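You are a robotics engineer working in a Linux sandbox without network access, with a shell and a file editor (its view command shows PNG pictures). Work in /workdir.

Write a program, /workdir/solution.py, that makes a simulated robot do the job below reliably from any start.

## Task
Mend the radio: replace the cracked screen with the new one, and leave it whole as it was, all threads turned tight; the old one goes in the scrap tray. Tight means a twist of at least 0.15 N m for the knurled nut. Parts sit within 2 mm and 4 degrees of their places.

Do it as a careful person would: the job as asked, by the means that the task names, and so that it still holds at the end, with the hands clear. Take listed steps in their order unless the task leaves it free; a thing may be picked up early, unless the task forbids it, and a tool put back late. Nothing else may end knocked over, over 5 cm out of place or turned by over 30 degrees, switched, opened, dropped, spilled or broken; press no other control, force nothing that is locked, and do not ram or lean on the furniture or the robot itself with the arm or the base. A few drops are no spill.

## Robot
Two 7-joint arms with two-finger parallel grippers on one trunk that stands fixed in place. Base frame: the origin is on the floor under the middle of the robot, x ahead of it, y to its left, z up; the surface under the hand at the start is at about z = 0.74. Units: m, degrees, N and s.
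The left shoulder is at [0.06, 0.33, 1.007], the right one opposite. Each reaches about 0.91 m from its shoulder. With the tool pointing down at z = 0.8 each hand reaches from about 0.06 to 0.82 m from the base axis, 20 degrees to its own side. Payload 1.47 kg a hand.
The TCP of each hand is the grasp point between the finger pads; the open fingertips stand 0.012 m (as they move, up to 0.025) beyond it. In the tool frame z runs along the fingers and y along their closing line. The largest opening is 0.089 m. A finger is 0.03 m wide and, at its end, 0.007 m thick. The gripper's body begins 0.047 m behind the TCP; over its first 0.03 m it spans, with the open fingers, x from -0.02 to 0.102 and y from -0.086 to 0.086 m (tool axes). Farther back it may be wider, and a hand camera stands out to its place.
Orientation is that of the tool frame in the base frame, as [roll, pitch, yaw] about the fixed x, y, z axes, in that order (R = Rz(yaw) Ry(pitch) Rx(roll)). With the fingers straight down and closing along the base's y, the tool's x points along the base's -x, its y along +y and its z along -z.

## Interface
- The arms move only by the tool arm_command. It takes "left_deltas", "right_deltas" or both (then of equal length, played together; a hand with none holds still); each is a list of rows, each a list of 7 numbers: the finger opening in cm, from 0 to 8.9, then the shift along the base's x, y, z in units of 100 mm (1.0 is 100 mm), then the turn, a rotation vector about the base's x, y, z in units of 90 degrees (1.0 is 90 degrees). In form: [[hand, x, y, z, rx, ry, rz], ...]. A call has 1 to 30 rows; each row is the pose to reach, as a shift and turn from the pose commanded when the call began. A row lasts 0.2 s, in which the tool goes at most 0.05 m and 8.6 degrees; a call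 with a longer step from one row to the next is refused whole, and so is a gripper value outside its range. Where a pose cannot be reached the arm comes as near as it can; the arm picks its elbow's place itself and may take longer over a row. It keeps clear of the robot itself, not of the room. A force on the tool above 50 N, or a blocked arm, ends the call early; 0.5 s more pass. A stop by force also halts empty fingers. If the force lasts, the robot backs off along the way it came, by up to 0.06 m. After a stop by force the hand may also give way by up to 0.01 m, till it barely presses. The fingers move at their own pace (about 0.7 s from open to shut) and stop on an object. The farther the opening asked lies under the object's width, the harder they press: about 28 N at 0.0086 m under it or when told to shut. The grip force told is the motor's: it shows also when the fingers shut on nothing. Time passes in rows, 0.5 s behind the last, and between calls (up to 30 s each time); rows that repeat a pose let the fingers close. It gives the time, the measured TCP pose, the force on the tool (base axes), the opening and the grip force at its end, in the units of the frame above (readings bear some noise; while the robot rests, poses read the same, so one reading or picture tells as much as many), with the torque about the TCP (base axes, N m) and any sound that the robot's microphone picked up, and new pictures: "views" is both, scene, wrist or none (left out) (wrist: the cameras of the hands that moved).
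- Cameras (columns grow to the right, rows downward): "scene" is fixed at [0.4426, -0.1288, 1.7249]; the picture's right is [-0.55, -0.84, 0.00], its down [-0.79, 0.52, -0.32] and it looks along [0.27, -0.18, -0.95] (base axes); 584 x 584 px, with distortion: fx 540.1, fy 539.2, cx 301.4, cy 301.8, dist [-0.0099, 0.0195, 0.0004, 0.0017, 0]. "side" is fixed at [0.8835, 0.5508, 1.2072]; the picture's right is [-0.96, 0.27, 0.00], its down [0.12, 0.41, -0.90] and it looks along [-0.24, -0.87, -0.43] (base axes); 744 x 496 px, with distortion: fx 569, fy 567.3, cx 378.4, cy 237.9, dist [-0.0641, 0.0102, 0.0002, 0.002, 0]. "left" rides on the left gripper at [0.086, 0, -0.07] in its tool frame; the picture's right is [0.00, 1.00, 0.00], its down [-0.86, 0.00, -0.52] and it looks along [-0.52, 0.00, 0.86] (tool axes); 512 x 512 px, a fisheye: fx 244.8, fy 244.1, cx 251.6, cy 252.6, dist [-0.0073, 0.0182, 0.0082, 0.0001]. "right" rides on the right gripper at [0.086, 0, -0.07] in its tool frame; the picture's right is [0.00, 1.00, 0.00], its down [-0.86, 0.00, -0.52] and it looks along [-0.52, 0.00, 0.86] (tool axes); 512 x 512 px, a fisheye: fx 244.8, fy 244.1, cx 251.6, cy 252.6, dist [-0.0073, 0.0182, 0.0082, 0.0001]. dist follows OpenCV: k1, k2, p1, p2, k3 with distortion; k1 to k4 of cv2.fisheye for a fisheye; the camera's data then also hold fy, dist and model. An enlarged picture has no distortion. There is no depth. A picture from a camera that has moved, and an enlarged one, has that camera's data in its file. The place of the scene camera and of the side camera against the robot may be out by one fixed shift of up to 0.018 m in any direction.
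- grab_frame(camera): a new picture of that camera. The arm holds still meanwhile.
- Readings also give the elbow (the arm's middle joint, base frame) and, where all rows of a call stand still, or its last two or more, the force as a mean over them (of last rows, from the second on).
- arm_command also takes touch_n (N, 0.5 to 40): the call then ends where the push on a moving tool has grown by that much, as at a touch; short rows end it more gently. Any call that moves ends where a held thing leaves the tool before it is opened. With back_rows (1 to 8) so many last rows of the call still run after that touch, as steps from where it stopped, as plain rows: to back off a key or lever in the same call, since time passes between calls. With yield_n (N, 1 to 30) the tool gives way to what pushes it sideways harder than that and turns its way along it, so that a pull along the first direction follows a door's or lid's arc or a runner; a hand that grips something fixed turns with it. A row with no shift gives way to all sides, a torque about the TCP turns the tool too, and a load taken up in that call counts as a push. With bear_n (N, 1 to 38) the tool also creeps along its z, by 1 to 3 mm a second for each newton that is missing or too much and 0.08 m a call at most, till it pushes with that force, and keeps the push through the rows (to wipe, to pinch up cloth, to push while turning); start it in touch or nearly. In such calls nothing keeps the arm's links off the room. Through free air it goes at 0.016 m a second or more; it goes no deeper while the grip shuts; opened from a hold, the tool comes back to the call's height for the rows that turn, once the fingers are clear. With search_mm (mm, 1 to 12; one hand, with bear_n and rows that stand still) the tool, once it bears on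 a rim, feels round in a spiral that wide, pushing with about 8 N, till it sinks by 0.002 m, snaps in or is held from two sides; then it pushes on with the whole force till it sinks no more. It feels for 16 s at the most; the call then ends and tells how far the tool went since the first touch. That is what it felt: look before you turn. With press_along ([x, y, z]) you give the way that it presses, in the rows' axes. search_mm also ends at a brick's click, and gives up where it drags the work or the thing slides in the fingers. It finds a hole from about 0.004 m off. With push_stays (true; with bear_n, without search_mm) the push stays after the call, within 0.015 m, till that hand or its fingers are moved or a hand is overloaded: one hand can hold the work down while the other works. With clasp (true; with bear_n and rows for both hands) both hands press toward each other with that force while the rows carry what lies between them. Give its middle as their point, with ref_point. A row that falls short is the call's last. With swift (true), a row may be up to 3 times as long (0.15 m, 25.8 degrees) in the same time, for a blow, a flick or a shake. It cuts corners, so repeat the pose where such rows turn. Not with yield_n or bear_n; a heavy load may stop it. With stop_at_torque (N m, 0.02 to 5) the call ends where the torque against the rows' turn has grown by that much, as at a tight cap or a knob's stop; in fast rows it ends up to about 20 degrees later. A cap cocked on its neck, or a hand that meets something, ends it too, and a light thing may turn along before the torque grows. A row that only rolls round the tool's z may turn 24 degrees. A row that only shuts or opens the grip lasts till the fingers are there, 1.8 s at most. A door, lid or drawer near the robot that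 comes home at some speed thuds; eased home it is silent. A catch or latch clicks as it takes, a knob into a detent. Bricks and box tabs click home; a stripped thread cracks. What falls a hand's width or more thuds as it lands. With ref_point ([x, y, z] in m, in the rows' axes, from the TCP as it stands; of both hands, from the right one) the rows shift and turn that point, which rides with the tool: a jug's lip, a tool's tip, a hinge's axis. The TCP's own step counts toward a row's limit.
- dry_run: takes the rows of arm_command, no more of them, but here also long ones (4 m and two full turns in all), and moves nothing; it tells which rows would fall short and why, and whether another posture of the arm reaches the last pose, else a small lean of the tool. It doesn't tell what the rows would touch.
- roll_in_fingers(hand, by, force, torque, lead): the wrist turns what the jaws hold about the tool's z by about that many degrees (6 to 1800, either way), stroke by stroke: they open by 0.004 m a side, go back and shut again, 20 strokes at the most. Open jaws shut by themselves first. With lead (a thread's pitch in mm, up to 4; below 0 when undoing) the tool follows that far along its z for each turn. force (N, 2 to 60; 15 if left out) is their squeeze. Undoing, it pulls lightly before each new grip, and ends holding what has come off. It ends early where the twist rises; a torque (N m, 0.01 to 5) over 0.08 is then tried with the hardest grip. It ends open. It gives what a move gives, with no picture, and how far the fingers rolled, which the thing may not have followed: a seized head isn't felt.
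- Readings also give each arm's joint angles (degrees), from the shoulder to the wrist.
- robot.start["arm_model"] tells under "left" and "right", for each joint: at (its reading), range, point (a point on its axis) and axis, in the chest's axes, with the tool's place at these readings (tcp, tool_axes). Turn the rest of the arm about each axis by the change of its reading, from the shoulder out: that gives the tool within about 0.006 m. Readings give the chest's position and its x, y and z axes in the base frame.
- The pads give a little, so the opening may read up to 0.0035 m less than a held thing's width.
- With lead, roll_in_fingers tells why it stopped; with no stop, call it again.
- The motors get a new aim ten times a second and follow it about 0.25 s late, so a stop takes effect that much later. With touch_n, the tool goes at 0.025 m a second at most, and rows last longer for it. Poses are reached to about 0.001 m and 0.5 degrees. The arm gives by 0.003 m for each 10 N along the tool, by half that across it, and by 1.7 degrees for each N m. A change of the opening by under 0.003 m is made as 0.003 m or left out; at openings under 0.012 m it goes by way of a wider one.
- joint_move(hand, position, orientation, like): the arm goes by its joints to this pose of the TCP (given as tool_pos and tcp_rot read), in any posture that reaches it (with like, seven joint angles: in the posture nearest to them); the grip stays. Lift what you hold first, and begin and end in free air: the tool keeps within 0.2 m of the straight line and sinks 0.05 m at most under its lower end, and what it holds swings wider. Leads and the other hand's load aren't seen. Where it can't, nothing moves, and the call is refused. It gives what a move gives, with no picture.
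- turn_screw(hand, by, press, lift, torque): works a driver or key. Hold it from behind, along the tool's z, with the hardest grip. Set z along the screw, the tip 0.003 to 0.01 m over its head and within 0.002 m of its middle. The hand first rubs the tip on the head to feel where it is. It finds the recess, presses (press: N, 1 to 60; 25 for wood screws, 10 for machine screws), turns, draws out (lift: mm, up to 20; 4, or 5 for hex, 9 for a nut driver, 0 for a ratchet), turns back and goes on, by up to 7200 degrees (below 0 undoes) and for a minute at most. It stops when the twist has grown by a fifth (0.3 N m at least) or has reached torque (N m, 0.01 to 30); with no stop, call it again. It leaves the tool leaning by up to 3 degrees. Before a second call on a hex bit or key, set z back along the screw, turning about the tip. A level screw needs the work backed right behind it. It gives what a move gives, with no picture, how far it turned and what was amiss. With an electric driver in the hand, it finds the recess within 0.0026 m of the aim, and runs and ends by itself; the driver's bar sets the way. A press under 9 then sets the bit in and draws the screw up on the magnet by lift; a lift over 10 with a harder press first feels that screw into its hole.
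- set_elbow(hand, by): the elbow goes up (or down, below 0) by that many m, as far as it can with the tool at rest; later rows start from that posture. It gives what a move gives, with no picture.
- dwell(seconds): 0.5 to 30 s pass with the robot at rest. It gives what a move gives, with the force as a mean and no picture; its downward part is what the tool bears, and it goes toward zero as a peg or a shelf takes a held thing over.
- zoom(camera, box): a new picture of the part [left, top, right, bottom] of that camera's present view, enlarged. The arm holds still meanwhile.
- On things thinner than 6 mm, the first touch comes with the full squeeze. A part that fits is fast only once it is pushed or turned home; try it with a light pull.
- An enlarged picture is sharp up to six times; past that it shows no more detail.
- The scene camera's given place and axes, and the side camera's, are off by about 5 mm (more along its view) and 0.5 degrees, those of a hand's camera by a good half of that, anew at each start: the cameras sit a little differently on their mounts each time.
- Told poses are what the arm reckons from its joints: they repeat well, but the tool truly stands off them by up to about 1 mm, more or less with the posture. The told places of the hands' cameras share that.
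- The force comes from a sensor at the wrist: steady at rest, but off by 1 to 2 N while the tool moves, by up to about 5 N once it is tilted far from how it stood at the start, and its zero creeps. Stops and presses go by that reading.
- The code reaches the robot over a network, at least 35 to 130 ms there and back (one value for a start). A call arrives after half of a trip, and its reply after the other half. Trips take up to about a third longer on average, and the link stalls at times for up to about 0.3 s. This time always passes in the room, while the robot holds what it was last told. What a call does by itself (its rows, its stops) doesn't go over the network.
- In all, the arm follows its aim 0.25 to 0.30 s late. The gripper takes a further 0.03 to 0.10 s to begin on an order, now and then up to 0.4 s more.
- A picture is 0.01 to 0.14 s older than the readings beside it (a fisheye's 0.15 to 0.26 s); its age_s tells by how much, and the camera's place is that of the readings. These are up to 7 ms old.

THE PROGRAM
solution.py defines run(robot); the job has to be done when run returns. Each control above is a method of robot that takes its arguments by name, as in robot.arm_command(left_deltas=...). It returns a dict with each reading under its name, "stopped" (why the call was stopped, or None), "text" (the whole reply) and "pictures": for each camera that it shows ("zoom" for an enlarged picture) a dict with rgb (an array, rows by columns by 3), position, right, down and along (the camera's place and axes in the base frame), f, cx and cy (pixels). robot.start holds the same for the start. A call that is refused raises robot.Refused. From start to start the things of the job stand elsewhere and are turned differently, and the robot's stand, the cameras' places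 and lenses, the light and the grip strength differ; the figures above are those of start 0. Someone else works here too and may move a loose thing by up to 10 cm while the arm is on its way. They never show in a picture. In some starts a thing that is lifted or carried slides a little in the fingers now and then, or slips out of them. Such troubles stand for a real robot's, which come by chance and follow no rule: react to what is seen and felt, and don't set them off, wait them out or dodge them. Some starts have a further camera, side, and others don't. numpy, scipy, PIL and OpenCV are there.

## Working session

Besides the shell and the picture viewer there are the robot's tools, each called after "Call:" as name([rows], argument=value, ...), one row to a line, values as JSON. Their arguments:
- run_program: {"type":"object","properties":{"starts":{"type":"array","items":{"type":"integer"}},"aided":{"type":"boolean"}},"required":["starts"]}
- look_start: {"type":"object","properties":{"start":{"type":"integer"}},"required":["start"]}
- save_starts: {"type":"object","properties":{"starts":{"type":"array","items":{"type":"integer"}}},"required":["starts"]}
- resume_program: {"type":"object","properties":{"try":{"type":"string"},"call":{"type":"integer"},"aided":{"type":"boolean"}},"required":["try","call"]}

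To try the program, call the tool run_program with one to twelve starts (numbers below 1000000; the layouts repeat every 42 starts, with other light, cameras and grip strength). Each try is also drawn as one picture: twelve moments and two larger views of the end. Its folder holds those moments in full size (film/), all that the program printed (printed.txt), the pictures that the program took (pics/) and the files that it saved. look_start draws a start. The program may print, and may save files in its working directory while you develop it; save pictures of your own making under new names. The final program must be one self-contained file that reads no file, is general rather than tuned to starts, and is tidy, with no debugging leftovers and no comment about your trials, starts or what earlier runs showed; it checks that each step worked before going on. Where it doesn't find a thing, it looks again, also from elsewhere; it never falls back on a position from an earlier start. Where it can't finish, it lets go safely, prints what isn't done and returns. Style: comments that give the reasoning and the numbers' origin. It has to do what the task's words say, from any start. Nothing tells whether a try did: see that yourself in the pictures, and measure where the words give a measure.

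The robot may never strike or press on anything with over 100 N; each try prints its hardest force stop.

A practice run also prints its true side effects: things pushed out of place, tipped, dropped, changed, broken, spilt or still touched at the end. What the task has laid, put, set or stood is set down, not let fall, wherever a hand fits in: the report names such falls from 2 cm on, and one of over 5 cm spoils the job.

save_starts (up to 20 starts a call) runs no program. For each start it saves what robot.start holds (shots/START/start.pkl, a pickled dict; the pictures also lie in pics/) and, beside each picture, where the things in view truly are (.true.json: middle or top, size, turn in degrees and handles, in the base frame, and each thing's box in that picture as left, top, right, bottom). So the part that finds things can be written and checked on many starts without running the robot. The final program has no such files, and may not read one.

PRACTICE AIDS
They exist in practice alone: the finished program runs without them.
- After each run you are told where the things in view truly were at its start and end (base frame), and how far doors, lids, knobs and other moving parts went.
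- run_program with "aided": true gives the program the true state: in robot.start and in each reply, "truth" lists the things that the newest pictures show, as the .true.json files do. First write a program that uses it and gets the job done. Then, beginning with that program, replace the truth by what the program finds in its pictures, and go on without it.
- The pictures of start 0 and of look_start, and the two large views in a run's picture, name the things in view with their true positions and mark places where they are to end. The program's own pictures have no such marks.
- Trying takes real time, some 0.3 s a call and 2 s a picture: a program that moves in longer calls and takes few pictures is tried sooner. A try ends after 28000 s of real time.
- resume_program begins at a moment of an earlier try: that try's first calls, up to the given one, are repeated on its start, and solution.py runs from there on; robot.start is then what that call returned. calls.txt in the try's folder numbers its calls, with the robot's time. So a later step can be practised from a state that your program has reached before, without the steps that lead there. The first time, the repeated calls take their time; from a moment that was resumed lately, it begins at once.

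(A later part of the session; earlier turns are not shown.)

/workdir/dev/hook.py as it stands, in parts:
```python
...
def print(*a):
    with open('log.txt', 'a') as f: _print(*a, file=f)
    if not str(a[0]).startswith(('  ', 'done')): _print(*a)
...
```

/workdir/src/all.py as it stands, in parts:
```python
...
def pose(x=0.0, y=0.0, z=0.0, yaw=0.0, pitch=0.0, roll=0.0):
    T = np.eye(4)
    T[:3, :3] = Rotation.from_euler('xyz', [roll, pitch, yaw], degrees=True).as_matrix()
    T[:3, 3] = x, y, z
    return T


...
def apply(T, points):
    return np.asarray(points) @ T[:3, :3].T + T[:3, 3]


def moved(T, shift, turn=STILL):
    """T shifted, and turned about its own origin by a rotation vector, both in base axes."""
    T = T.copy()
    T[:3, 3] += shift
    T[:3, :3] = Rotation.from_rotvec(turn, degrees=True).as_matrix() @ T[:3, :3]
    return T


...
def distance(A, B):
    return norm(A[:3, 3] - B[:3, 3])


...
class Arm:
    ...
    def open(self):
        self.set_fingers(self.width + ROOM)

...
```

```bash
cd /workdir && grep -n -E "spot|travel|joint_move|untwist|unscrew the|askew|recog" runs/047_start180/log.txt | cut -c1-330 | sed -n 1,90p
```

```text
5:  [ 225.4 #5] recog PLATE try_level<sight (375.8 -96.4 764.5 | 0.0 0.0 -75.1) d (-1.2 -2.0 -1.5 | 0.0 0.0 -0.1) q 0.97 pic 5
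22:  [ 249.3 #21] recog TRAY try_level<sight (617.4 21.4 739.4 | 0.0 0.0 81.8) d (-1.6 6.4 -0.6 | 0.0 0.0 0.8) q 0.90 pic 21
27:  [ 260.1 #26] recog TRAY try_level<sight (617.4 21.4 738.9 | 0.0 0.0 81.7) d (0.0 -0.1 -1.1 | 0.0 0.0 -0.0) q 0.93 pic 26
31:  [ 269.1 #30] recog SCREEN try_level<sight (424.1 71.4 737.9 | 0.0 0.0 3.3) d (-4.1 -2.1 -2.1 | 0.0 0.0 -2.7) q 1.00 pic 30
33:  [ 271.3 #32] recog SCREEN try_level<sight (424.5 71.6 738.7 | 0.0 0.0 3.4) d (0.4 0.1 -1.3 | 0.0 0.0 0.0) q 0.96 pic 32
34:  [ 271.3 #32] spot face plate (550.0 -285.0 740.0 | 0.0 0.0 0.0)
35:  [ 271.3 #32] step unscrew the left nut
37:  [ 273.8 #34] recog PLATE try_level<sight (378.4 -96.8 765.9 | 0.0 0.0 -75.2) d (1.1 2.5 -0.1 | 0.0 0.0 -0.1) q 0.96 pic 34
39:  [ 275.9 #36] recog NUT try_level<sight (305.6 -39.1 739.7 | 0.0 0.0 173.0) d (8.5 -6.7 -0.3 | 0.0 0.0 -0.0) q 0.30 pic 36
40:  [ 275.9 #36] recog NUT_flip try_level<sight (304.3 -40.0 739.7 | 0.0 0.0 173.0) d (9.6 -5.7 -0.3 | 0.0 0.0 -0.0) q 0.33 pic 36
41:  [ 275.9 #36] recog NUT_edge try_level<sight (302.6 -40.3 740.2 | 0.0 0.0 -86.8) d (11.3 -5.1 0.2 | 0.0 0.0 100.2) q 0.57 pic 36
42:  [ 275.9 #36] recog NUT try_level<sight (306.6 -35.0 756.6 | 0.0 0.0 173.0) d (8.0 -10.9 0.6 | 0.0 0.0 -0.0) q 0.39 pic 36
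43:  [ 275.9 #36] recog NUT_flip try_level<sight (305.5 -36.0 756.2 | 0.0 0.0 173.0) d (9.0 -9.8 0.2 | 0.0 0.0 -0.0) q 0.42 pic 36
44:  [ 275.9 #36] recog NUT_edge try_level<sight (311.5 -38.2 757.0 | 0.0 0.0 -86.1) d (2.7 -8.3 1.0 | 0.0 0.0 100.9) q 0.80 pic 36
45:  [ 275.9 #36] recog NUT try_level<sight (309.4 -33.6 766.1 | 0.0 0.0 173.0) d (5.4 -12.6 0.1 | 0.0 0.0 -0.0) q 0.40 pic 36
46:  [ 275.9 #36] recog NUT_flip try_level<sight (308.2 -34.1 765.9 | 0.0 0.0 173.0) d (6.5 -12.0 -0.1 | 0.0 0.0 -0.0) q 0.45 pic 36
47:  [ 275.9 #36] recog NUT_edge try_level<sight (311.6 -37.4 765.1 | 0.0 0.0 -85.2) d (2.7 -9.2 -0.9 | 0.0 0.0 101.8) q 0.80 pic 36
48:  [ 275.9 #36] recog NUT try_level<sight (314.0 -30.4 781.7 | 0.0 0.0 173.0) d (1.2 -16.3 -0.3 | 0.0 0.0 -0.0) q 0.48 pic 36
49:  [ 275.9 #36] recog NUT_flip try_level<sight (312.9 -31.2 782.0 | 0.0 0.0 173.0) d (2.1 -15.4 -0.0 | 0.0 0.0 -0.0) q 0.37 pic 36
50:  [ 275.9 #36] recog NUT_edge try_level<sight (314.2 -35.5 775.3 | 0.0 0.0 -85.3) d (0.4 -11.3 -6.7 | 0.0 0.0 101.7) q 0.66 pic 36
51:  [ 275.9 #36] recog NUT try_level<sight (315.8 -29.5 787.8 | 0.0 0.0 173.0) d (-0.5 -17.5 -0.0 | 0.0 0.0 -0.0) q 0.44 pic 36
52:  [ 275.9 #36] recog NUT_flip try_level<sight (304.4 -40.0 787.7 | 0.0 0.0 173.0) d (9.5 -5.7 -0.1 | 0.0 0.0 -0.0) q 0.42 pic 36
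53:  [ 275.9 #36] recog NUT_edge try_level<sight (314.9 -33.9 783.1 | 0.0 0.0 -85.2) d (-0.1 -13.0 -4.7 | 0.0 0.0 101.8) q 0.68 pic 36
54:  [ 275.9 #36] recog NUT try_level<sight (317.8 -27.9 795.3 | 0.0 0.0 173.0) d (-2.3 -19.3 -0.7 | 0.0 0.0 -0.0) q 0.37 pic 36
55:  [ 275.9 #36] recog NUT_flip try_level<sight (316.8 -28.8 795.1 | 0.0 0.0 173.0) d (-1.3 -18.3 -0.9 | 0.0 0.0 -0.0) q 0.41 pic 36
56:  [ 275.9 #36] recog NUT_edge try_level<sight (316.4 -34.7 794.6 | 0.0 0.0 -86.1) d (-1.7 -12.4 -1.4 | 0.0 0.0 100.9) q 0.55 pic 36
57:  [ 275.9 #36] askew NUT sight<look (312.4 -33.5 770.1 | 2.6 2.5 173.1) d (2.4 -13.1 -3.9 | 2.6 2.5 0.1) q 0.40 pic 36
58:  [ 275.9 #36] askew NUT sight<look (311.9 -28.8 785.0 | -3.2 -15.5 172.9) d (2.3 -1.4 3.3 | -3.2 -15.5 -0.1) q 0.60 pic 36
59:  [ 275.9 #36] askew NUT_flip sight<look (307.9 -34.3 764.6 | 0.0 0.0 173.0) d (0.3 0.2 -1.3 | 0.0 0.0 -0.0) q 0.44 pic 36
60:  [ 275.9 #36] askew NUT_edge sight<look (313.2 -36.9 771.5 | -0.6 -3.3 -85.6) d (-1.2 1.8 14.5 | -0.6 -3.3 0.4) q 0.93 pic 36
62:  [ 279.9 #38] recog NUT try_level<sight (305.0 -43.5 739.7 | 0.0 0.0 -85.6) d (5.9 -8.7 -0.3 | 0.0 0.0 0.0) q 0.22 pic 38
63:  [ 279.9 #38] recog NUT_flip try_level<sight (304.4 -44.5 740.1 | 0.0 0.0 -85.6) d (6.9 -9.4 0.1 | 0.0 0.0 0.0) q 0.26 pic 38
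64:  [ 279.9 #38] recog NUT_edge try_level<sight (310.0 -45.0 739.9 | 0.0 0.0 -78.2) d (7.8 -3.9 -0.1 | 0.0 0.0 7.5) q 0.59 pic 38
65:  [ 279.9 #38] recog NUT try_level<sight (306.5 -37.9 756.1 | 0.0 0.0 -85.6) d (0.4 -6.8 0.1 | 0.0 0.0 0.0) q 0.41 pic 38
66:  [ 279.9 #38] recog NUT_flip try_level<sight (305.3 -38.9 756.2 | 0.0 0.0 -85.6) d (1.4 -8.0 0.2 | 0.0 0.0 0.0) q 0.36 pic 38
67:  [ 279.9 #38] recog NUT_edge try_level<sight (311.0 -37.4 755.9 | 0.0 0.0 99.2) d (0.3 -2.3 -0.1 | 0.0 0.0 -175.2) q 0.45 pic 38
68:  [ 279.9 #38] recog NUT try_level<sight (310.7 -35.7 765.4 | 0.0 0.0 -85.6) d (-1.4 -2.4 -0.6 | 0.0 0.0 0.0) q 0.44 pic 38
69:  [ 279.9 #38] recog NUT_flip try_level<sight (308.2 -36.4 765.9 | 0.0 0.0 -85.6) d (-0.9 -5.0 -0.1 | 0.0 0.0 0.0) q 0.39 pic 38
70:  [ 279.9 #38] recog NUT_edge try_level<sight (312.6 -40.3 768.2 | 0.0 0.0 -84.5) d (3.3 -0.9 2.2 | 0.0 0.0 1.1) q 0.66 pic 38
71:  [ 279.9 #38] recog NUT try_level<sight (314.5 -30.4 783.4 | 0.0 0.0 -85.6) d (-6.4 1.7 1.4 | 0.0 0.0 0.0) q 0.44 pic 38
72:  [ 279.9 #38] recog NUT_flip try_level<sight (312.9 -32.4 781.8 | 0.0 0.0 -85.6) d (-4.6 0.0 -0.2 | 0.0 0.0 0.0) q 0.39 pic 38
73:  [ 279.9 #38] recog NUT_edge try_level<sight (313.6 -38.1 778.1 | 0.0 0.0 -85.6) d (1.2 0.2 -3.9 | 0.0 0.0 -0.0) q 0.55 pic 38
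74:  [ 279.9 #38] recog NUT try_level<sight (315.3 -29.7 786.4 | 0.0 0.0 -85.6) d (-7.1 2.6 -1.4 | 0.0 0.0 0.0) q 0.43 pic 38
75:  [ 279.9 #38] recog NUT_flip try_level<sight (314.5 -30.8 787.4 | 0.0 0.0 -85.6) d (-6.0 1.7 -0.4 | 0.0 0.0 0.0) q 0.33 pic 38
76:  [ 279.9 #38] recog NUT_edge try_level<sight (315.6 -37.2 784.4 | 0.0 0.0 -83.3) d (0.4 2.3 -3.4 | 0.0 0.0 2.4) q 0.52 pic 38
77:  [ 279.9 #38] recog NUT try_level<sight (308.8 -36.5 796.3 | 0.0 0.0 -85.6) d (-0.8 -4.4 0.3 | 0.0 0.0 0.0) q 0.39 pic 38
78:  [ 279.9 #38] recog NUT_flip try_level<sight (316.4 -28.4 794.6 | 0.0 0.0 -85.6) d (-8.3 3.8 -1.4 | 0.0 0.0 0.0) q 0.38 pic 38
79:  [ 279.9 #38] recog NUT_edge try_level<sight (317.2 -35.0 796.0 | 0.0 0.0 -81.8) d (-1.6 4.1 0.0 | 0.0 0.0 3.9) q 0.43 pic 38
80:  [ 279.9 #38] askew NUT_edge sight<look (313.4 -37.5 772.6 | -0.6 -3.3 -85.3) d (0.7 0.1 1.1 | 0.0 0.0 0.4) q 0.68 pic 38
81:  [ 279.9 #38] askew NUT sight<look (310.2 -36.1 763.6 | 0.0 0.0 -85.6) d (0.3 -0.5 -1.8 | 0.0 0.0 0.0) q 0.45 pic 38
82:  [ 279.9 #38] askew NUT_flip sight<look (307.7 -36.8 764.2 | 0.0 0.0 -85.6) d (0.3 -0.6 -1.7 | 0.0 0.0 0.0) q 0.41 pic 38
83:  [ 279.9 #38] askew NUT_edge sight<look (313.1 -39.9 769.9 | 0.0 0.0 -84.2) d (-0.3 0.5 1.7 | 0.0 0.0 0.3) q 0.68 pic 38
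95:  [ 288.0 #42] recog NUT try_level<sight (304.6 -43.2 740.1 | 0.0 0.0 -90.0) d (5.4 -5.6 0.1 | 0.0 0.0 0.0) q 0.42 pic 42
96:  [ 288.0 #42] recog NUT_flip try_level<sight (301.8 -44.0 740.2 | 0.0 0.0 -90.0) d (6.2 -8.4 0.2 | 0.0 0.0 0.0) q 0.41 pic 42
97:  [ 288.0 #42] recog NUT_edge try_level<sight (308.2 -48.3 740.2 | 0.0 0.0 -82.5) d (10.5 -2.0 0.2 | 0.0 0.0 7.5) q 0.59 pic 42
98:  [ 288.0 #42] recog NUT try_level<sight (308.7 -38.9 755.9 | 0.0 0.0 -90.0) d (1.1 -1.5 -0.1 | 0.0 0.0 0.0) q 0.42 pic 42
99:  [ 288.0 #42] recog NUT_flip try_level<sight (306.2 -39.6 756.1 | 0.0 0.0 -90.0) d (1.8 -4.0 0.1 | 0.0 0.0 0.0) q 0.42 pic 42
100:  [ 288.0 #42] recog NUT_edge try_level<sight (310.5 -44.5 756.1 | 0.0 0.0 -83.7) d (6.7 0.3 0.1 | 0.0 0.0 6.3) q 0.61 pic 42
101:  [ 288.0 #42] recog NUT try_level<sight (310.0 -35.9 766.0 | 0.0 0.0 -90.0) d (-1.9 -0.2 -0.0 | 0.0 0.0 0.0) q 0.37 pic 42
102:  [ 288.0 #42] recog NUT_flip try_level<sight (310.2 -37.2 765.8 | 0.0 0.0 -90.0) d (-0.6 0.0 -0.2 | 0.0 0.0 0.0) q 0.41 pic 42
103:  [ 288.0 #42] recog NUT_edge try_level<sight (311.7 -39.6 765.7 | 0.0 0.0 -93.6) d (1.8 1.5 -0.3 | 0.0 0.0 -3.6) q 0.55 pic 42
104:  [ 288.0 #42] recog NUT try_level<sight (314.4 -30.7 782.4 | 0.0 0.0 -90.0) d (-7.1 4.2 0.4 | 0.0 0.0 0.0) q 0.44 pic 42
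105:  [ 288.0 #42] recog NUT_flip try_level<sight (313.2 -32.6 781.9 | 0.0 0.0 -90.0) d (-5.2 3.0 -0.1 | 0.0 0.0 0.0) q 0.34 pic 42
106:  [ 288.0 #42] recog NUT_edge try_level<sight (315.3 -38.9 781.7 | 0.0 0.0 -84.3) d (1.1 5.1 -0.3 | 0.0 0.0 5.7) q 0.48 pic 42
107:  [ 288.0 #42] recog NUT try_level<sight (315.9 -29.3 788.0 | 0.0 0.0 -90.0) d (-8.5 5.7 0.2 | 0.0 0.0 0.0) q 0.47 pic 42
108:  [ 288.0 #42] recog NUT_flip try_level<sight (314.9 -30.6 787.9 | 0.0 0.0 -90.0) d (-7.2 4.7 0.1 | 0.0 0.0 0.0) q 0.37 pic 42
109:  [ 288.0 #42] recog NUT_edge try_level<sight (316.6 -37.5 787.5 | 0.0 0.0 -81.8) d (-0.3 6.4 -0.4 | 0.0 0.0 8.2) q 0.52 pic 42
110:  [ 288.0 #42] recog NUT try_level<sight (317.9 -27.2 795.4 | 0.0 0.0 -90.0) d (-10.6 7.7 -0.6 | 0.0 0.0 0.0) q 0.42 pic 42
111:  [ 288.0 #42] recog NUT_flip try_level<sight (317.0 -28.1 796.0 | 0.0 0.0 -90.0) d (-9.7 6.8 0.0 | 0.0 0.0 0.0) q 0.41 pic 42
112:  [ 288.0 #42] recog NUT_edge try_level<sight (317.9 -35.6 795.9 | 0.0 0.0 -82.1) d (-2.2 7.7 -0.1 | 0.0 0.0 7.9) q 0.45 pic 42
113:  [ 288.0 #42] askew NUT_edge sight<suggested (313.7 -34.8 779.6 | -2.8 -0.4 -87.1) d (-3.0 3.5 13.6 | -2.8 -0.4 2.9) q 0.73 pic 42
114:  [ 288.0 #42] askew NUT sight<suggested (316.0 -29.2 788.2 | 0.0 0.0 -90.0) d (-0.0 0.0 0.2 | 0.0 0.0 0.0) q 0.49 pic 42
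115:  [ 288.0 #42] askew NUT_flip sight<suggested (306.2 -39.6 756.2 | 0.0 0.0 -90.0) d (-0.0 0.0 0.1 | 0.0 0.0 0.0) q 0.42 pic 42
116:  [ 288.0 #42] askew NUT_edge sight<suggested (308.2 -46.8 748.5 | 0.6 -9.8 -84.1) d (2.1 -2.5 -7.6 | 0.6 -9.8 -0.4) q 0.82 pic 42
118:  [ 292.8 #44] recog NUT try_level<sight (305.4 -41.2 740.2 | 0.0 0.0 -84.1) d (-5.9 -2.2 0.2 | 0.0 0.0 0.0) q 0.26 pic 44
119:  [ 292.8 #44] recog NUT_flip try_level<sight (303.8 -42.1 739.8 | 0.0 0.0 -84.1) d (-5.1 -3.9 -0.2 | 0.0 0.0 0.0) q 0.27 pic 44
120:  [ 292.8 #44] recog NUT_edge try_level<sight (310.2 -42.0 740.5 | 0.0 0.0 -87.4) d (-4.6 2.5 0.5 | 0.0 0.0 -3.3) q 0.55 pic 44
121:  [ 292.8 #44] recog NUT try_level<sight (308.0 -37.0 756.4 | 0.0 0.0 -84.1) d (-9.8 0.8 0.4 | 0.0 0.0 0.0) q 0.33 pic 44
122:  [ 292.8 #44] recog NUT_flip try_level<sight (308.8 -38.5 756.1 | 0.0 0.0 -84.1) d (-8.2 1.4 0.1 | 0.0 0.0 0.0) q 0.27 pic 44
123:  [ 292.8 #44] recog NUT_edge try_level<sight (312.2 -39.9 757.4 | 0.0 0.0 -84.9) d (-6.5 4.7 1.4 | 0.0 0.0 -0.8) q 0.66 pic 44
124:  [ 292.8 #44] recog NUT try_level<sight (309.2 -35.0 766.0 | 0.0 0.0 -84.1) d (-11.7 2.2 -0.0 | 0.0 0.0 0.0) q 0.37 pic 44
125:  [ 292.8 #44] recog NUT_flip try_level<sight (309.7 -36.0 766.7 | 0.0 0.0 -84.1) d (-10.7 2.5 0.7 | 0.0 0.0 0.0) q 0.35 pic 44
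126:  [ 292.8 #44] recog NUT_edge try_level<sight (312.9 -39.0 762.5 | 0.0 0.0 -84.8) d (-7.3 5.4 -3.5 | 0.0 0.0 -0.7) q 0.68 pic 44
127:  [ 292.8 #44] recog NUT try_level<sight (314.4 -30.7 782.8 | 0.0 0.0 -84.1) d (-15.4 7.8 0.8 | 0.0 0.0 0.0) q 0.44 pic 44
128:  [ 292.8 #44] recog NUT_flip try_level<sight (312.6 -32.2 781.0 | 0.0 0.0 -84.1) d (-14.1 5.9 -1.0 | 0.0 0.0 0.0) q 0.38 pic 44
129:  [ 292.8 #44] recog NUT_edge try_level<sight (314.9 -37.0 781.8 | 0.0 0.0 -86.7) d (-9.2 7.6 -0.2 | 0.0 0.0 -2.5) q 0.61 pic 44
130:  [ 292.8 #44] recog NUT try_level<sight (315.4 -30.2 786.2 | 0.0 0.0 -84.1) d (-15.8 8.9 -1.6 | 0.0 0.0 0.0) q 0.41 pic 44
131:  [ 292.8 #44] recog NUT_flip try_level<sight (314.6 -30.6 787.5 | 0.0 0.0 -84.1) d (-15.5 8.0 -0.3 | 0.0 0.0 0.0) q 0.42 pic 44
132:  [ 292.8 #44] recog NUT_edge try_level<sight (315.3 -36.7 783.2 | 0.0 0.0 -86.6) d (-9.4 8.0 -4.6 | 0.0 0.0 -2.5) q 0.64 pic 44
133:  [ 292.8 #44] recog NUT try_level<sight (317.3 -28.4 792.9 | 0.0 0.0 -84.1) d (-17.4 10.9 -3.1 | 0.0 0.0 0.0) q 0.33 pic 44
```

```bash
cd /workdir && cat dev/mock.py | head -150; grep -l "did not get where" runs/*/printed.txt | head -30
```

```text
"""Ideal-world stand-in to check the job's logic, reach and parking on all layouts."""
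import sys,pickle,importlib,traceback; sys.path[:0]=['/workdir','/workdir/src']
import numpy as np, cv2
import all as S
from all import pose,inv,MM,yaw_of,wrap,moved,apply
apart=lambda A,B:(S.distance(A,B),S.angle(A,B))
from tab import truth
from scipy.spatial.transform import Rotation
class Refused(Exception): pass
class Bot:
    Refused=Refused
    def __init__(s,i):
        s.start=pickle.load(open(f'/workdir/shots/{i}/start.pkl','rb')); s.st=dict(s.start); T=truth(i); s.notes=[]; s.t=0
        R=pose(*T['face plate']['centre'][:2],.74,T['face plate']['yaw'])
        s.th={'body':[S.BODY,R,0],'plate':[S.PLATE,R@pose(0,0,.026),.0141],'frame':[S.FRAME,R@pose(0,-.046,.026),.045],'old':[S.SCREEN,R@pose(0,-.046,.021),.0318],
          'n0':[S.NUT,R@pose(-.064,-.05,.042),.024],'n1':[S.NUT,R@pose(.064,-.05,.042),.024],'new':[S.SCREEN,pose(*T['new screen']['centre'][:2],.74,T['new screen']['yaw']),.0318],
          'tray':[S.TRAY,pose(*T['scrap']['top'][:2],.74,T.get('scrap tray',{}).get('yaw',0)),0]}
        s.first={k:v[1].copy() for k,v in s.th.items()}
        s.thread={'n0':0,'n1':0}; s.held={'left':None,'right':None}; s.path=[]; s.maxtilt=0; s.used=set()
        s.T={h:pose(*s.st[h+'_tool_pos'],*s.st[h+'_tcp_rot'][::-1]) for h in s.held}; s.j={h:s.st[h+'_joint angles'][6] for h in s.held}
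    def wid(s,h):
        n,H=s.held[h]; return np.linalg.norm(inv(H)[:2,1]*{'plate':(.0141,.022),'frame':(.065,.045),'old':(.052,.0318),'new':(.052,.0318)}.get(n,(.0243,.0243)))
    def floor(s,n,P):
        loc=(inv(s.th['body'][1])@P)[:3,3]
        if np.hypot(*loc[:2])<.1: return .74+{'n0':.0475,'n1':.0475,'plate':.026,'frame':.026}.get(n,.021)
        return .744 if apart(P,s.th['tray'][1])[0]<.05 else .74
    def arm_command(s,**k):
        h='left' if 'left_deltas' in k else 'right'; rows=np.array(k[h+'_deltas']); assert 1<=len(rows)<=30; sg=1 if h=='left' else -1
        sh=np.array([.06,.33*sg,1.007]); az=lambda T:np.degrees(np.arctan2(T[1,3]-sh[1],T[0,3]-sh[0]))
        T0=s.T[h]; stop=None; F=0; M=0; s.t+=.6
        for r in rows:
            assert 0<=r[0]<=8.9; s.t+=.2
            T=moved(T0,r[1:4]/10,r[4:]*90); P=s.T[h]; d,a=apart(P,T)
            assert d<=.05 and (a<=8.6 or (d<1e-9 and a<=24 and abs(T[:3,2]-P[:3,2]).max()<1e-6)),(d,a)
            dy=wrap(yaw_of(T)-yaw_of(P)); s.j[h]+=sg*(dy*.92-(az(T)-az(P)))
            if abs(s.j[h])>172: s.notes.append('j7 %s %.0f'%(h,s.j[h]))
            v=sh-apply(T,[0,0,-.247]); ax=v@T[:3,2]; st=np.hypot(ax,np.sqrt(v@v-ax*ax)-.076)
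            if st>.645: s.notes.append('stretch %s %.3f'%(h,st))
            if s.held[h]:
                n,H=s.held[h]
                if n in s.thread and s.thread[n] is not None:
                    s.thread[n]+=dy; s.th[n][1][2,3]=.782+np.clip(s.thread[n],0,2100)/360e3
                    if s.thread[n]>2300: s.thread[n]=None; s.held[h]=(n,inv(T)@s.th[n][1])
                    elif s.thread[n]<0:
                        M=.25; s.thread[n]=0
                        if 'stop_at_torque' in k: stop='torque'
                    elif T[2,3]>T0[2,3]+.002: F=-4
                else:
                    Q=T@H; f=s.floor(n,Q)
                    if Q[2,3]<f and 'touch_n' in k: T=moved(T,[0,0,f-Q[2,3]]); stop="row's line"
                    s.th[n][1]=T@H
                    if n in s.thread and Q[2,3]<f and f>.78 and dy<-5: s.thread[n]=2160
                    s.maxtilt=max(s.maxtilt,np.degrees(np.arccos(min(1,-T[2,2])))); s.used.add(h)
            s.T[h]=T; s.path.append((h,T[:3,3].copy(),s.held[h] and s.held[h][0]))
            if r[0]<1 and not s.held[h]:
                tip=apply(T,[0,0,.024]); c=[(np.linalg.norm(tip-apply(P,[0,0,{'plate':.02,'old':.008,'new':.008}.get(n,.004)])),n) for n,(_,P,w) in s.th.items() if w and not(n=='old' and apart(P,s.th['frame'][1])[0]<.01)]
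                if min(c)[0]<.012: s.held[h]=(min(c)[1],inv(T)@s.th[min(c)[1]][1])
            elif r[0]>1: s.held[h]=None
            if stop: break
        e=Rotation.from_matrix(s.T[h][:3,:3]).as_euler('xyz',degrees=True)
        s.st.update({'stopped':stop,'text':'','clock':s.t,h+'_tool_pos':list(s.T[h][:3,3]),h+'_tcp_rot':list(e),h+'_ft_force':[0,0,F],h+'_moment':[0,0,M],h+'_grip_width':s.wid(h) if s.held[h] else rows[-1][0]/100,h+'_joint angles':[0]*6+[s.j[h]]})
        return dict(s.st)
    def grab_frame(s,camera): return {'pictures':{camera:dict(s.start['pictures'][camera],fake=True)}}
    def zoom(s,camera,box):
        if max(box[2]-box[0],box[3]-box[1])>400 : s.notes.append('wide')
        return {'pictures':{'zoom':dict(s.start['pictures'][camera],fake=True)}}
B=None
def fit(view,shape,T,loose=None,spans=None):
    c=[(apart(P,T)[0],n) for n,(sh,P,_) in B.th.items() if sh is shape]
    return (1.0,shape.nearest(B.th[min(c)[1]][1].copy(),T)) if min(c)[0]<.015 else (.1,T.copy())
S.fit=fit
S.candidates=lambda view,shape,z,centre,half,count=3:[(.8,P.copy()) for sh,P,_ in B.th.values() if sh is shape and abs(P[2,3]-z)<.003 and (abs(P[:2,3]-centre)<half).all()]
S.camera_seat=lambda *a:(np.eye(4),1)
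if hasattr(S,'cracked'): S.cracked=lambda view,T:apart(T,B.th['old'][1])[0]<.01
nm=S.Job.note_mat; S.Job.note_mat=lambda s,v:v if v.picture.get('fake') else nm(s,v)
init=S.Job.__init__
def _i(s,r): init(s,r); B.job=s
S.Job.__init__=_i
if __name__=='__main__':
  ims=[]
  for i in map(int,sys.argv[1:]) if len(sys.argv)>1 else range(42):
    B=Bot(i); out=[]; S.print=lambda *a:out.append(' '.join(a))
    try: S.run(B)
    except Exception: out.append(traceback.format_exc())
    ok=all(apart(B.th[n][1],B.first[n])[0]<.001 for n in('plate','frame')) and apart(B.th['new'][1],B.first['old'])[0]<.001 and apart(B.th['old'][1],B.first['tray'])[0]<.03 and B.thread=={'n0':0,'n1':0}
    print(i,'OK' if ok else 'FAIL','t %.0f'%B.t,'tilt %.0f'%B.maxtilt,B.used,sorted(set(B.notes))[-3:],[o for o in out if not o.startswith('done')][:3],flush=True)
    G=S.grid((.6,-.1),(.4,.65),.74,.003); v=S.View(B.start['pictures']['scene']); im=np.clip(v.sample(v.project(G))[...,::-1]*1.5,0,255).astype(np.uint8).copy()
    m=cv2.resize(B.job.mat.astype(np.uint8),im.shape[1::-1]); im[m>0]=im[m>0]*.5+[0,60,0]
    px=lambda p:tuple(np.round((p[1::-1]-G[0,0,1::-1])/.003).astype(int))
    for (h,p,n),(h2,q,_) in zip(B.path,B.path[1:]):
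        if h==h2 and p[2]<.93: cv2.line(im,px(p),px(q),(0,255,255) if n else (255,128,0) if h=='right' else (255,0,255))
    pl=[p for h,p,n in B.path if n=='plate' and p[2]<.79]
    if pl: cv2.circle(im,px(pl[0]),int(.113/.003),(255,255,255))
    im=im[::-1,::-1].copy(); cv2.putText(im,str(i),(5,20),0,.7,(0,0,255),2); ims.append(im)
  for k in range(0,len(ims),15):
    g=ims[k:k+15]; g+=[g[0]*0]*(15-len(g)); cv2.imwrite('/workdir/v/mock%d.png'%(k//15),np.vstack([np.hstack(g[j:j+3]) for j in range(0,15,3)]))
runs/020_start11/printed.txt
runs/022_start11/printed.txt
runs/032_start134/printed.txt
runs/047_start180/printed.txt
```

```bash
cd /workdir && grep -n -v -E "recog|askew NUT|cand " runs/047_start180/log.txt | cut -c1-300 | sed -n '/spot left nut/,$p' | head -60
```

```text
163:  [ 296.9 #46] spot left nut (300.0 125.0 740.0 | 0.0 0.0 0.0)
164:    [ 305.6 #47] r move 22 [  3.1   45.77  35.38 -31.23  30.38  27.7  127.65]  -> [333.4 -32.7 844.4] [-169.0, -31.1, 178.0] F [0.5, -0.2, 0.4] Mz -0.03 w 0.0308 g 0.0 j 34 21 6 -144 | 
165:    [ 306.7 #48] r move 2 [ 3.1  0.   0.   0.   0.  -0.   0. ]  -> [333.4 -32.8 844.5] [-169.0, -31.1, 177.9] F [0.5, -0.1, 0.5] Mz -0.02 w 0.0308 g 0.1 j 34 20 6 -144 | 
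166:  [ 306.7 #49] fit NUT_edge confirm<pick (320.7 -37.8 774.1 | 18.8 -8.5 -88.6) d (-1.1 3.4 -0.7 | -0.0 0.0 -2.3) q 0.82 pic 49
167:    [ 308.3 #50] r move 4 [ 3.1   3.46  0.36 -0.15  0.78 -0.31 -2.15]  -> [337.1 -32.1 843.7] [-170.3, -30.8, 176.5] F [0.2, -0.4, 0.2] Mz -0.04 w 0.0308 g 0.2 j 34 20 6 -144 | 
168:    [ 310.8 #51] r move 8 [  3.1   -0.07  -0.07 -36.27  -0.07   0.01  -0.02] {'touch_n': 5} -> [337.5 -31.3 812.3] [-170.3, -30.8, 176.6] F [0.2, -0.2, 0.5] Mz -0.03 w 0.0308 g 0.5 j 33 23 6 -144 | stopped in row 8 (right hand): TOUCH
169:    [ 312.0 #52] r move 1 [ 3.1  -0.01 -0.01 -4.66 -0.07  0.01 -0.02] {'touch_n': 5} -> [337.  -31.3 810.8] [-170.4, -30.8, 176.7] F [0.3, 2.6, -0.9] Mz 0.0 w 0.0312 g 1.5 j 33 23 6 -144 | stopped in row 1 (right hand): TOUCH
170:    [ 313.2 #53] r move 1 [ 3.1  -0.01 -0.01 -3.16 -0.07  0.01 -0.02] {'touch_n': 5} -> [337.  -31.3 809.1] [-170.4, -30.8, 176.7] F [0.4, 3.4, -1.4] Mz 0.0 w 0.0312 g 1.3 j 33 24 6 -144 | stopped in row 1 (right hand): TOUCH
171:    [ 314.0 #54] r move 1 [ 3.1  -0.   -0.   -1.46 -0.07  0.01 -0.02] {'touch_n': 5} -> [337.  -31.3 808.8] [-170.5, -30.8, 176.7] F [-0.5, 2.6, 2.0] Mz 0.01 w 0.0312 g 0.8 j 33 24 7 -144 | 
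172:    [ 315.1 #55] r set_fingers 1 [0. 0. 0. 0. 0. 0. 0.]  -> [335.7 -29.1 809.6] [-170.5, -31.1, 176.7] F [-1.6, 6.7, 2.0] Mz -0.02 w 0.0144 g 28.0 j 33 24 7 -144 | 
173:    [ 316.9 #56] r move 6 [ 0.    0.    0.   44.08  0.    0.    0.  ]  -> [337.6 -32.3 852.8] [-169.9, -31.0, 176.2] F [0.5, -0.4, 0.2] Mz -0.04 w 0.0144 g 27.6 j 32 20 7 -143 | 
174:  [ 316.9 #56] spot left nut (300.0 125.0 740.0 | 0.0 0.0 0.0)
175:    [ 323.5 #57] r move 22 [   0.    -46.55  126.64   -4.55   21.82   -5.37 -158.3 ]  -> [290.6  94.1 848.1] [-177.6, -45.7, 21.2] F [0.1, 0.4, -0.2] Mz -0.04 w 0.0144 g 28.0 j 39 35 52 -36 | 
176:    [ 324.9 #58] r move 10 [  0.   -14.81  40.29  -1.45  -2.26  -4.72 -50.77]  -> [284.7 109.7 847.1] [-178.8, -47.3, 2.6] F [0.4, 0.6, 0.0] Mz -0.08 w 0.0144 g 28.0 j 51 47 47 -36 | 
177:    [ 325.8 #59] r move 8 [  0.    -9.2   24.89  -1.37  -1.89  -2.6  -31.23]  -> [284.8 109.7 847.4] [-178.8, -47.3, 2.6] F [0.3, 0.5, 0.0] Mz -0.07 w 0.0144 g 27.8 j 51 47 47 -36 | 
178:    [ 330.8 #60] r move 22 [   0.    215.2  -409.7   122.6    -2.2    47.27   -2.95]  -> [ 500.3 -299.7  969.5] [-179.8, -0.4, 0.2] F [0.2, -0.1, -0.3] Mz -0.01 w 0.0144 g 27.6 j -41 45 79 -139 | 
179:    [ 331.7 #61] r move 1 [0. 0. 0. 0. 0. 0. 0.]  -> [ 500.3 -299.6  969.5] [-179.8, -0.4, 0.2] F [0.5, 0.2, -0.2] Mz 0.0 w 0.0144 g 27.9 j -41 45 79 -139 | 
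180:    [ 336.2 #63] r move 22 [   0.   -224.8   434.19 -123.77  -12.58  -48.68  -26.04]  -> [312.9  60.7 866.4] [179.5, -41.8, -22.9] F [0.0, 0.6, 0.4] Mz -0.06 w 0.0144 g 28.1 j 48 49 44 -35 | 
181:    [ 337.3 #64] r move 2 [0. 0. 0. 0. 0. 0. 0.]  -> [313.2  60.5 866.5] [179.5, -41.8, -22.8] F [0.3, 0.3, 0.1] Mz -0.05 w 0.0144 g 27.8 j 48 48 44 -35 | 
182:    [ 338.1 #65] r move 7 [  0.   -37.7   74.09 -20.77  -3.7   -7.55  -4.54]  -> [313.2  60.5 866.5] [179.5, -41.8, -22.8] F [0.4, 0.5, 0.0] Mz -0.07 w 0.0144 g 28.6 j 48 48 44 -35 | 
183:unscrew the left nut: the right arm did not get where it was sent
184:  [ 338.1 #65] spot left nut (335.0 220.0 740.0 | 0.0 0.0 0.0)
185:    [ 339.0 #66] r move 10 [  0.    -3.38 167.12 -20.77  -3.39  -7.69  -0.01]  -> [313.2  60.5 866.5] [179.5, -41.8, -22.9] F [0.2, 0.5, 0.0] Mz -0.07 w 0.0144 g 27.6 j 48 48 44 -35 | 
186:    [ 339.8 #67] r move 10 [  0.    -3.38 167.12 -20.77  -3.4   -7.69   0.09]  -> [313.2  60.5 866.5] [179.5, -41.8, -22.8] F [0.2, 0.4, 0.0] Mz -0.06 w 0.0144 g 28.1 j 48 48 44 -35 | 
187:    [ 344.5 #68] r move 20 [   0.    186.8  -360.5   103.5     8.79   41.15   21.96]  -> [ 499.9 -300.1  970.7] [-180.0, 0.0, -0.1] F [0.1, -0.2, -0.1] Mz -0.01 w 0.0144 g 28.1 j -32 33 57 -152 | 
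188:    [ 348.9 #70] r move 22 [   0.   -181.82  504.77 -119.54   -9.76  -47.31  -20.58]  -> [352.6 107.9 873.3] [179.6, -38.7, -17.8] F [0.2, 0.3, 0.4] Mz -0.03 w 0.0144 g 27.9 j 52 52 38 -52 | 
189:    [ 351.6 #71] r move 4 [ 0.   -8.26 22.94 -5.43 -0.85 -2.01 -0.99]  -> [344.  131.  868.2] [179.3, -40.5, -18.4] F [0.2, 0.2, 0.1] Mz -0.03 w 0.0144 g 27.7 j 93 58 -35 -83 | 
190:    [ 352.5 #72] r move 8 [  0.   -34.18  96.62 -22.47  -3.42  -9.08  -4.25]  -> [344.  131.  868.2] [179.3, -40.5, -18.5] F [0.1, 0.2, 0.1] Mz -0.04 w 0.0144 g 27.9 j 93 58 -35 -83 | 
191:unscrew the left nut: the right arm did not get where it was sent
192:  [ 352.5 #72] spot left nut (340.0 220.0 740.0 | 0.0 0.0 0.0)
193:    [ 353.4 #73] r move 8 [  0.   -29.67  94.77 -22.47  -3.1   -9.2    0.01]  -> [344.  131.  868.2] [179.3, -40.5, -18.5] F [0.3, 0.0, 0.1] Mz -0.02 w 0.0144 g 27.6 j 93 58 -35 -83 | 
194:    [ 354.2 #74] r move 8 [  0.   -29.67  94.77 -22.47  -3.1   -9.2    0.01]  -> [344.  131.  868.2] [179.3, -40.5, -18.5] F [0.2, 0.3, 0.1] Mz -0.05 w 0.0144 g 28.1 j 93 58 -35 -83 | 
195:    [ 359.3 #75] r move 22 [   0.    156.   -431.    101.8     7.2    40.04   17.97]  -> [ 500.3 -300.3  970.1] [-179.9, -0.3, 0.0] F [0.2, -0.1, -0.4] Mz -0.01 w 0.0144 g 28.2 j -7 24 15 -170 | 
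196:    [ 363.8 #77] r move 22 [   0.   -177.88  503.19 -118.96   -8.1   -47.24  -16.98]  -> [354.8 112.3 872.2] [179.1, -39.7, -14.4] F [0.0, 0.3, 0.1] Mz -0.03 w 0.0144 g 28.1 j 61 48 23 -57 | 
197:    [ 364.7 #78] r move 4 [ 0.   -8.09 22.87 -5.41 -0.71 -2.05 -0.82]  -> [354.9 112.  872.3] [179.0, -39.6, -14.4] F [0.0, 0.5, 0.0] Mz -0.05 w 0.0144 g 28.2 j 61 48 23 -57 | 
198:    [ 365.5 #79] r move 8 [  0.   -40.57 113.77 -26.57  -2.82 -10.23  -3.87]  -> [354.9 112.  872.2] [179.0, -39.6, -14.4] F [0.1, 0.5, -0.2] Mz -0.06 w 0.0144 g 28.0 j 61 48 23 -57 | 
199:unscrew the left nut: the right arm did not get where it was sent
200:  [ 365.5 #79] spot left nut (340.0 220.0 740.0 | 0.0 0.0 0.0)
201:    [ 366.4 #80] r move 8 [  0.   -40.9  112.   -26.47  -2.47 -10.32   0.03]  -> [354.9 112.  872.2] [179.0, -39.6, -14.4] F [0.2, 0.3, 0.2] Mz -0.04 w 0.0144 g 27.4 j 61 48 23 -57 | 
202:    [ 367.2 #81] r move 8 [  0.   -40.9  112.   -26.47  -2.47 -10.32   0.03]  -> [354.9 112.  872.2] [179.0, -39.6, -14.4] F [-0.1, 0.5, 0.2] Mz -0.05 w 0.0144 g 28.3 j 61 48 23 -57 | 
203:    [ 372.1 #82] r move 21 [   0.    145.1  -412.     97.8     5.93   39.27   14.17]  -> [ 499.6 -300.4  970.3] [-179.6, 0.4, -0.1] F [0.0, -0.1, -0.3] Mz -0.01 w 0.0144 g 27.4 j -24 29 43 -159 | 
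204:    [ 376.7 #84] r move 22 [   0.   -177.53  501.6  -119.15   -6.94  -48.04  -13.47]  -> [353.5 113.  871.9] [179.1, -39.7, -11.3] F [0.2, 0.3, 0.2] Mz -0.03 w 0.0144 g 28.3 j 54 49 35 -55 | 
205:    [ 377.5 #85] r move 4 [ 0.   -8.07 22.8  -5.42 -0.59 -2.12 -0.65]  -> [353.6 112.8 872. ] [179.1, -39.7, -11.3] F [0.3, 0.2, 0.1] Mz -0.04 w 0.0144 g 27.8 j 54 49 35 -55 | 
206:    [ 378.4 #86] r move 8 [  0.   -39.6  111.2  -26.27  -2.23 -10.27  -3.13]  -> [353.6 112.8 872. ] [179.1, -39.7, -11.3] F [0.2, 0.2, 0.1] Mz -0.03 w 0.0144 g 27.9 j 54 49 35 -55 | 
207:unscrew the left nut: the right arm did not get where it was sent
208:  [ 378.4 #86] spot left nut (340.0 220.0 740.0 | 0.0 0.0 0.0)
209:    [ 379.2 #87] r move 8 [  0.   -39.78 109.76 -26.27  -1.95 -10.32   0.02]  -> [353.6 112.8 872. ] [179.1, -39.7, -11.3] F [0.2, 0.0, 0.2] Mz -0.01 w 0.0144 g 27.6 j 54 49 35 -55 | 
210:    [ 380.1 #88] r move 8 [  0.   -39.78 109.76 -26.27  -1.95 -10.32   0.02]  -> [353.6 112.8 872. ] [179.1, -39.6, -11.3] F [0.1, 0.1, 0.2] Mz -0.02 w 0.0144 g 28.2 j 54 49 35 -55 | 
211:    [ 385.0 #89] r move 21 [   0.    146.4  -412.8    98.      4.77   39.39   11.16]  -> [ 500.1 -299.5  970.4] [180.0, -0.2, -0.3] F [0.2, 0.1, -0.1] Mz 0.0 w 0.0144 g 27.3 j -30 32 53 -154 | 
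212:    [ 389.5 #91] r move 22 [   0.   -178.18  499.36 -119.25   -5.33  -47.61  -10.3 ]  -> [351.7 114.8 871.3] [179.3, -39.9, -8.8] F [-0.1, 0.3, -0.2] Mz -0.03 w 0.0144 g 28.0 j 52 48 38 -54 | 
213:    [ 390.4 #92] r move 4 [ 0.   -8.1  22.7  -5.42 -0.45 -2.13 -0.5 ]  -> [352.1 114.5 871.4] [179.3, -39.8, -8.8] F [0.1, 0.2, 0.1] Mz -0.04 w 0.0144 g 27.3 j 51 48 38 -54 | 
214:    [ 391.2 #93] r move 8 [  0.   -38.28 108.06 -25.67  -1.85 -10.24  -2.61]  -> [351.9 115.5 871.3] [179.3, -39.8, -8.8] F [0.1, 0.3, 0.0] Mz -0.04 w 0.0144 g 27.9 j 52 49 38 -54 | 
215:unscrew the left nut: the right arm did not get where it was sent
216:  [ 391.2 #93] spot left nut (340.0 220.0 740.0 | 0.0 0.0 0.0)
217:    [ 392.1 #94] r move 8 [  0.   -38.17 105.86 -25.57  -1.61 -10.28   0.01]  -> [351.9 115.4 871.2] [179.3, -39.8, -8.8] F [0.3, 0.3, -0.1] Mz -0.05 w 0.0144 g 27.7 j 52 48 38 -54 | 
218:    [ 392.9 #95] r move 8 [  0.   -38.17 105.96 -25.47  -1.61 -10.28   0.01]  -> [351.9 115.4 871.2] [179.3, -39.8, -8.8] F [0.1, 0.4, -0.1] Mz -0.06 w 0.0144 g 28.1 j 52 48 38 -54 | 
219:    [ 398.0 #96] r move 22 [   0.    148.1  -415.4    98.8     3.73   39.67    8.69]  -> [ 499.8 -299.8  969.5] [179.8, -0.2, -0.3] F [0.4, -0.5, 0.0] Mz 0.0 w 0.0144 g 27.7 j -31 32 54 -153 | 
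220:    [ 402.6 #98] r move 22 [   0.   -177.98  498.5  -118.39   -4.1   -47.7    -7.85]  -> [350.  120.1 870.3] [179.3, -40.5, -6.6] F [0.0, 0.1, 0.0] Mz -0.02 w 0.0144 g 27.8 j 52 48 38 -54 | 
221:    [ 403.4 #99] r move 4 [ 0.   -8.09 22.66 -5.38 -0.35 -2.15 -0.38]  -> [349.9 119.8 870.6] [179.3, -40.4, -6.6] F [0.1, 0.0, -0.1] Mz -0.02 w 0.0144 g 28.1 j 52 48 38 -54 | 
222:    [ 404.3 #100] r move 8 [  0.   -36.17 101.56 -24.87  -1.33  -9.72  -2.19]  -> [349.9 119.8 870.5] [179.3, -40.4, -6.6] F [0.2, 0.1, 0.1] Mz -0.02 w 0.0144 g 27.8 j 52 48 38 -54 | 
```

```bash
cd /workdir && cat > dev/q_reach.py <<'E'
import re,glob,sys; sys.path[:0]=['/workdir/src']
import numpy as np, all as S
import matplotlib; 
E
python -c "import matplotlib" 2>&1 | tail -1
cat > dev/q_reach.py <<'E'
import re,glob,sys; sys.path[:0]=['/workdir/src']
import numpy as np, all as S, cv2
pat=re.compile(r'#(\d+)\] ([lr]) (\w+) (\d+) \[(.*?)\] .*?-> \[(.*?)\] \[(.*?)\]')
ok=[];bad=[]
for f in sorted(glob.glob('runs/*/log.txt')):
    last={}
    for l in open(f):
        if 'joint_move' in l: last={}
        m=pat.search(l)
        if not m: continue
        try:
            d=np.array(m[5].split(),float); p=np.array(m[6].split(),float)/1000; r=np.array(m[7].split(','),float)
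        except: continue
        T=S.pose(*p,*r[::-1]); h=m[2]; sg=1 if h=='left'[0] else -1
        w=S.apply(T,[0,0,-.247])
        if h in last and m[3]=='move' and 'touch' not in l and 'stopped' not in l and len(d)==7:
            want=S.moved(last[h],d[1:4]/1000,d[4:])
            if S.distance(want,T)>0.008 and int(m[1])==last[h+'n']+1: bad.append((w[0],sg*w[1],w[2],f,m[1],S.apply(want,[0,0,-.247])*[1,sg,1]))
            else: ok.append((w[0],sg*w[1],w[2]))
        last[h]=T; last[h+'n']=int(m[1])
ok=np.array(ok); print(len(ok),len(bad))
im=np.full((700,1000,3),255,np.uint8); px=lambda x,y:(int(300+y*1000),int(650-x*800))
for x in np.arange(0,.8,.1): cv2.line(im,px(x,-.3),px(x,.7),(220,220,220)); cv2.putText(im,'%.1f'%x,px(x,-.3),0,.4,(0,0,0))
for y in np.arange(-.3,.71,.1): cv2.line(im,px(0,y),px(.8,y),(220,220,220)); cv2.putText(im,'%.1f'%y,px(-.03,y),0,.4,(0,0,0))
for x,y,z in ok: cv2.circle(im,px(x,y),1,(0,160,0),-1)
for b in bad:
    cv2.circle(im,px(b[0],b[1]),3,(0,0,255),1); cv2.line(im,px(b[0],b[1]),px(*b[5][:2]),(0,0,255))
cv2.imwrite('v/reach.png',im)
import collections; print(collections.Counter(b[3] for b in bad))
E
python dev/q_reach.py
```

```text
ModuleNotFoundError: No module named 'matplotlib'
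20916 61
Counter({'runs/047_start180/log.txt': 34, 'runs/032_start134/log.txt': 9, 'runs/022_start11/log.txt': 3, 'runs/035_start147/log.txt': 3, 'runs/030_start104/log.txt': 2, 'runs/022_start22/log.txt': 1, 'runs/022_start37/log.txt': 1, 'runs/030_start112/log.txt': 1, 'runs/032_start137/log.txt': 1, 'runs/033_start137/log.txt': 1, 'runs/035_start154/log.txt': 1, 'runs/041_start213/log.txt': 1, 'runs/042_start213/log.txt': 1, 'runs/042_start221/log.txt': 1, 'runs/046_start179/log.txt': 1})
```

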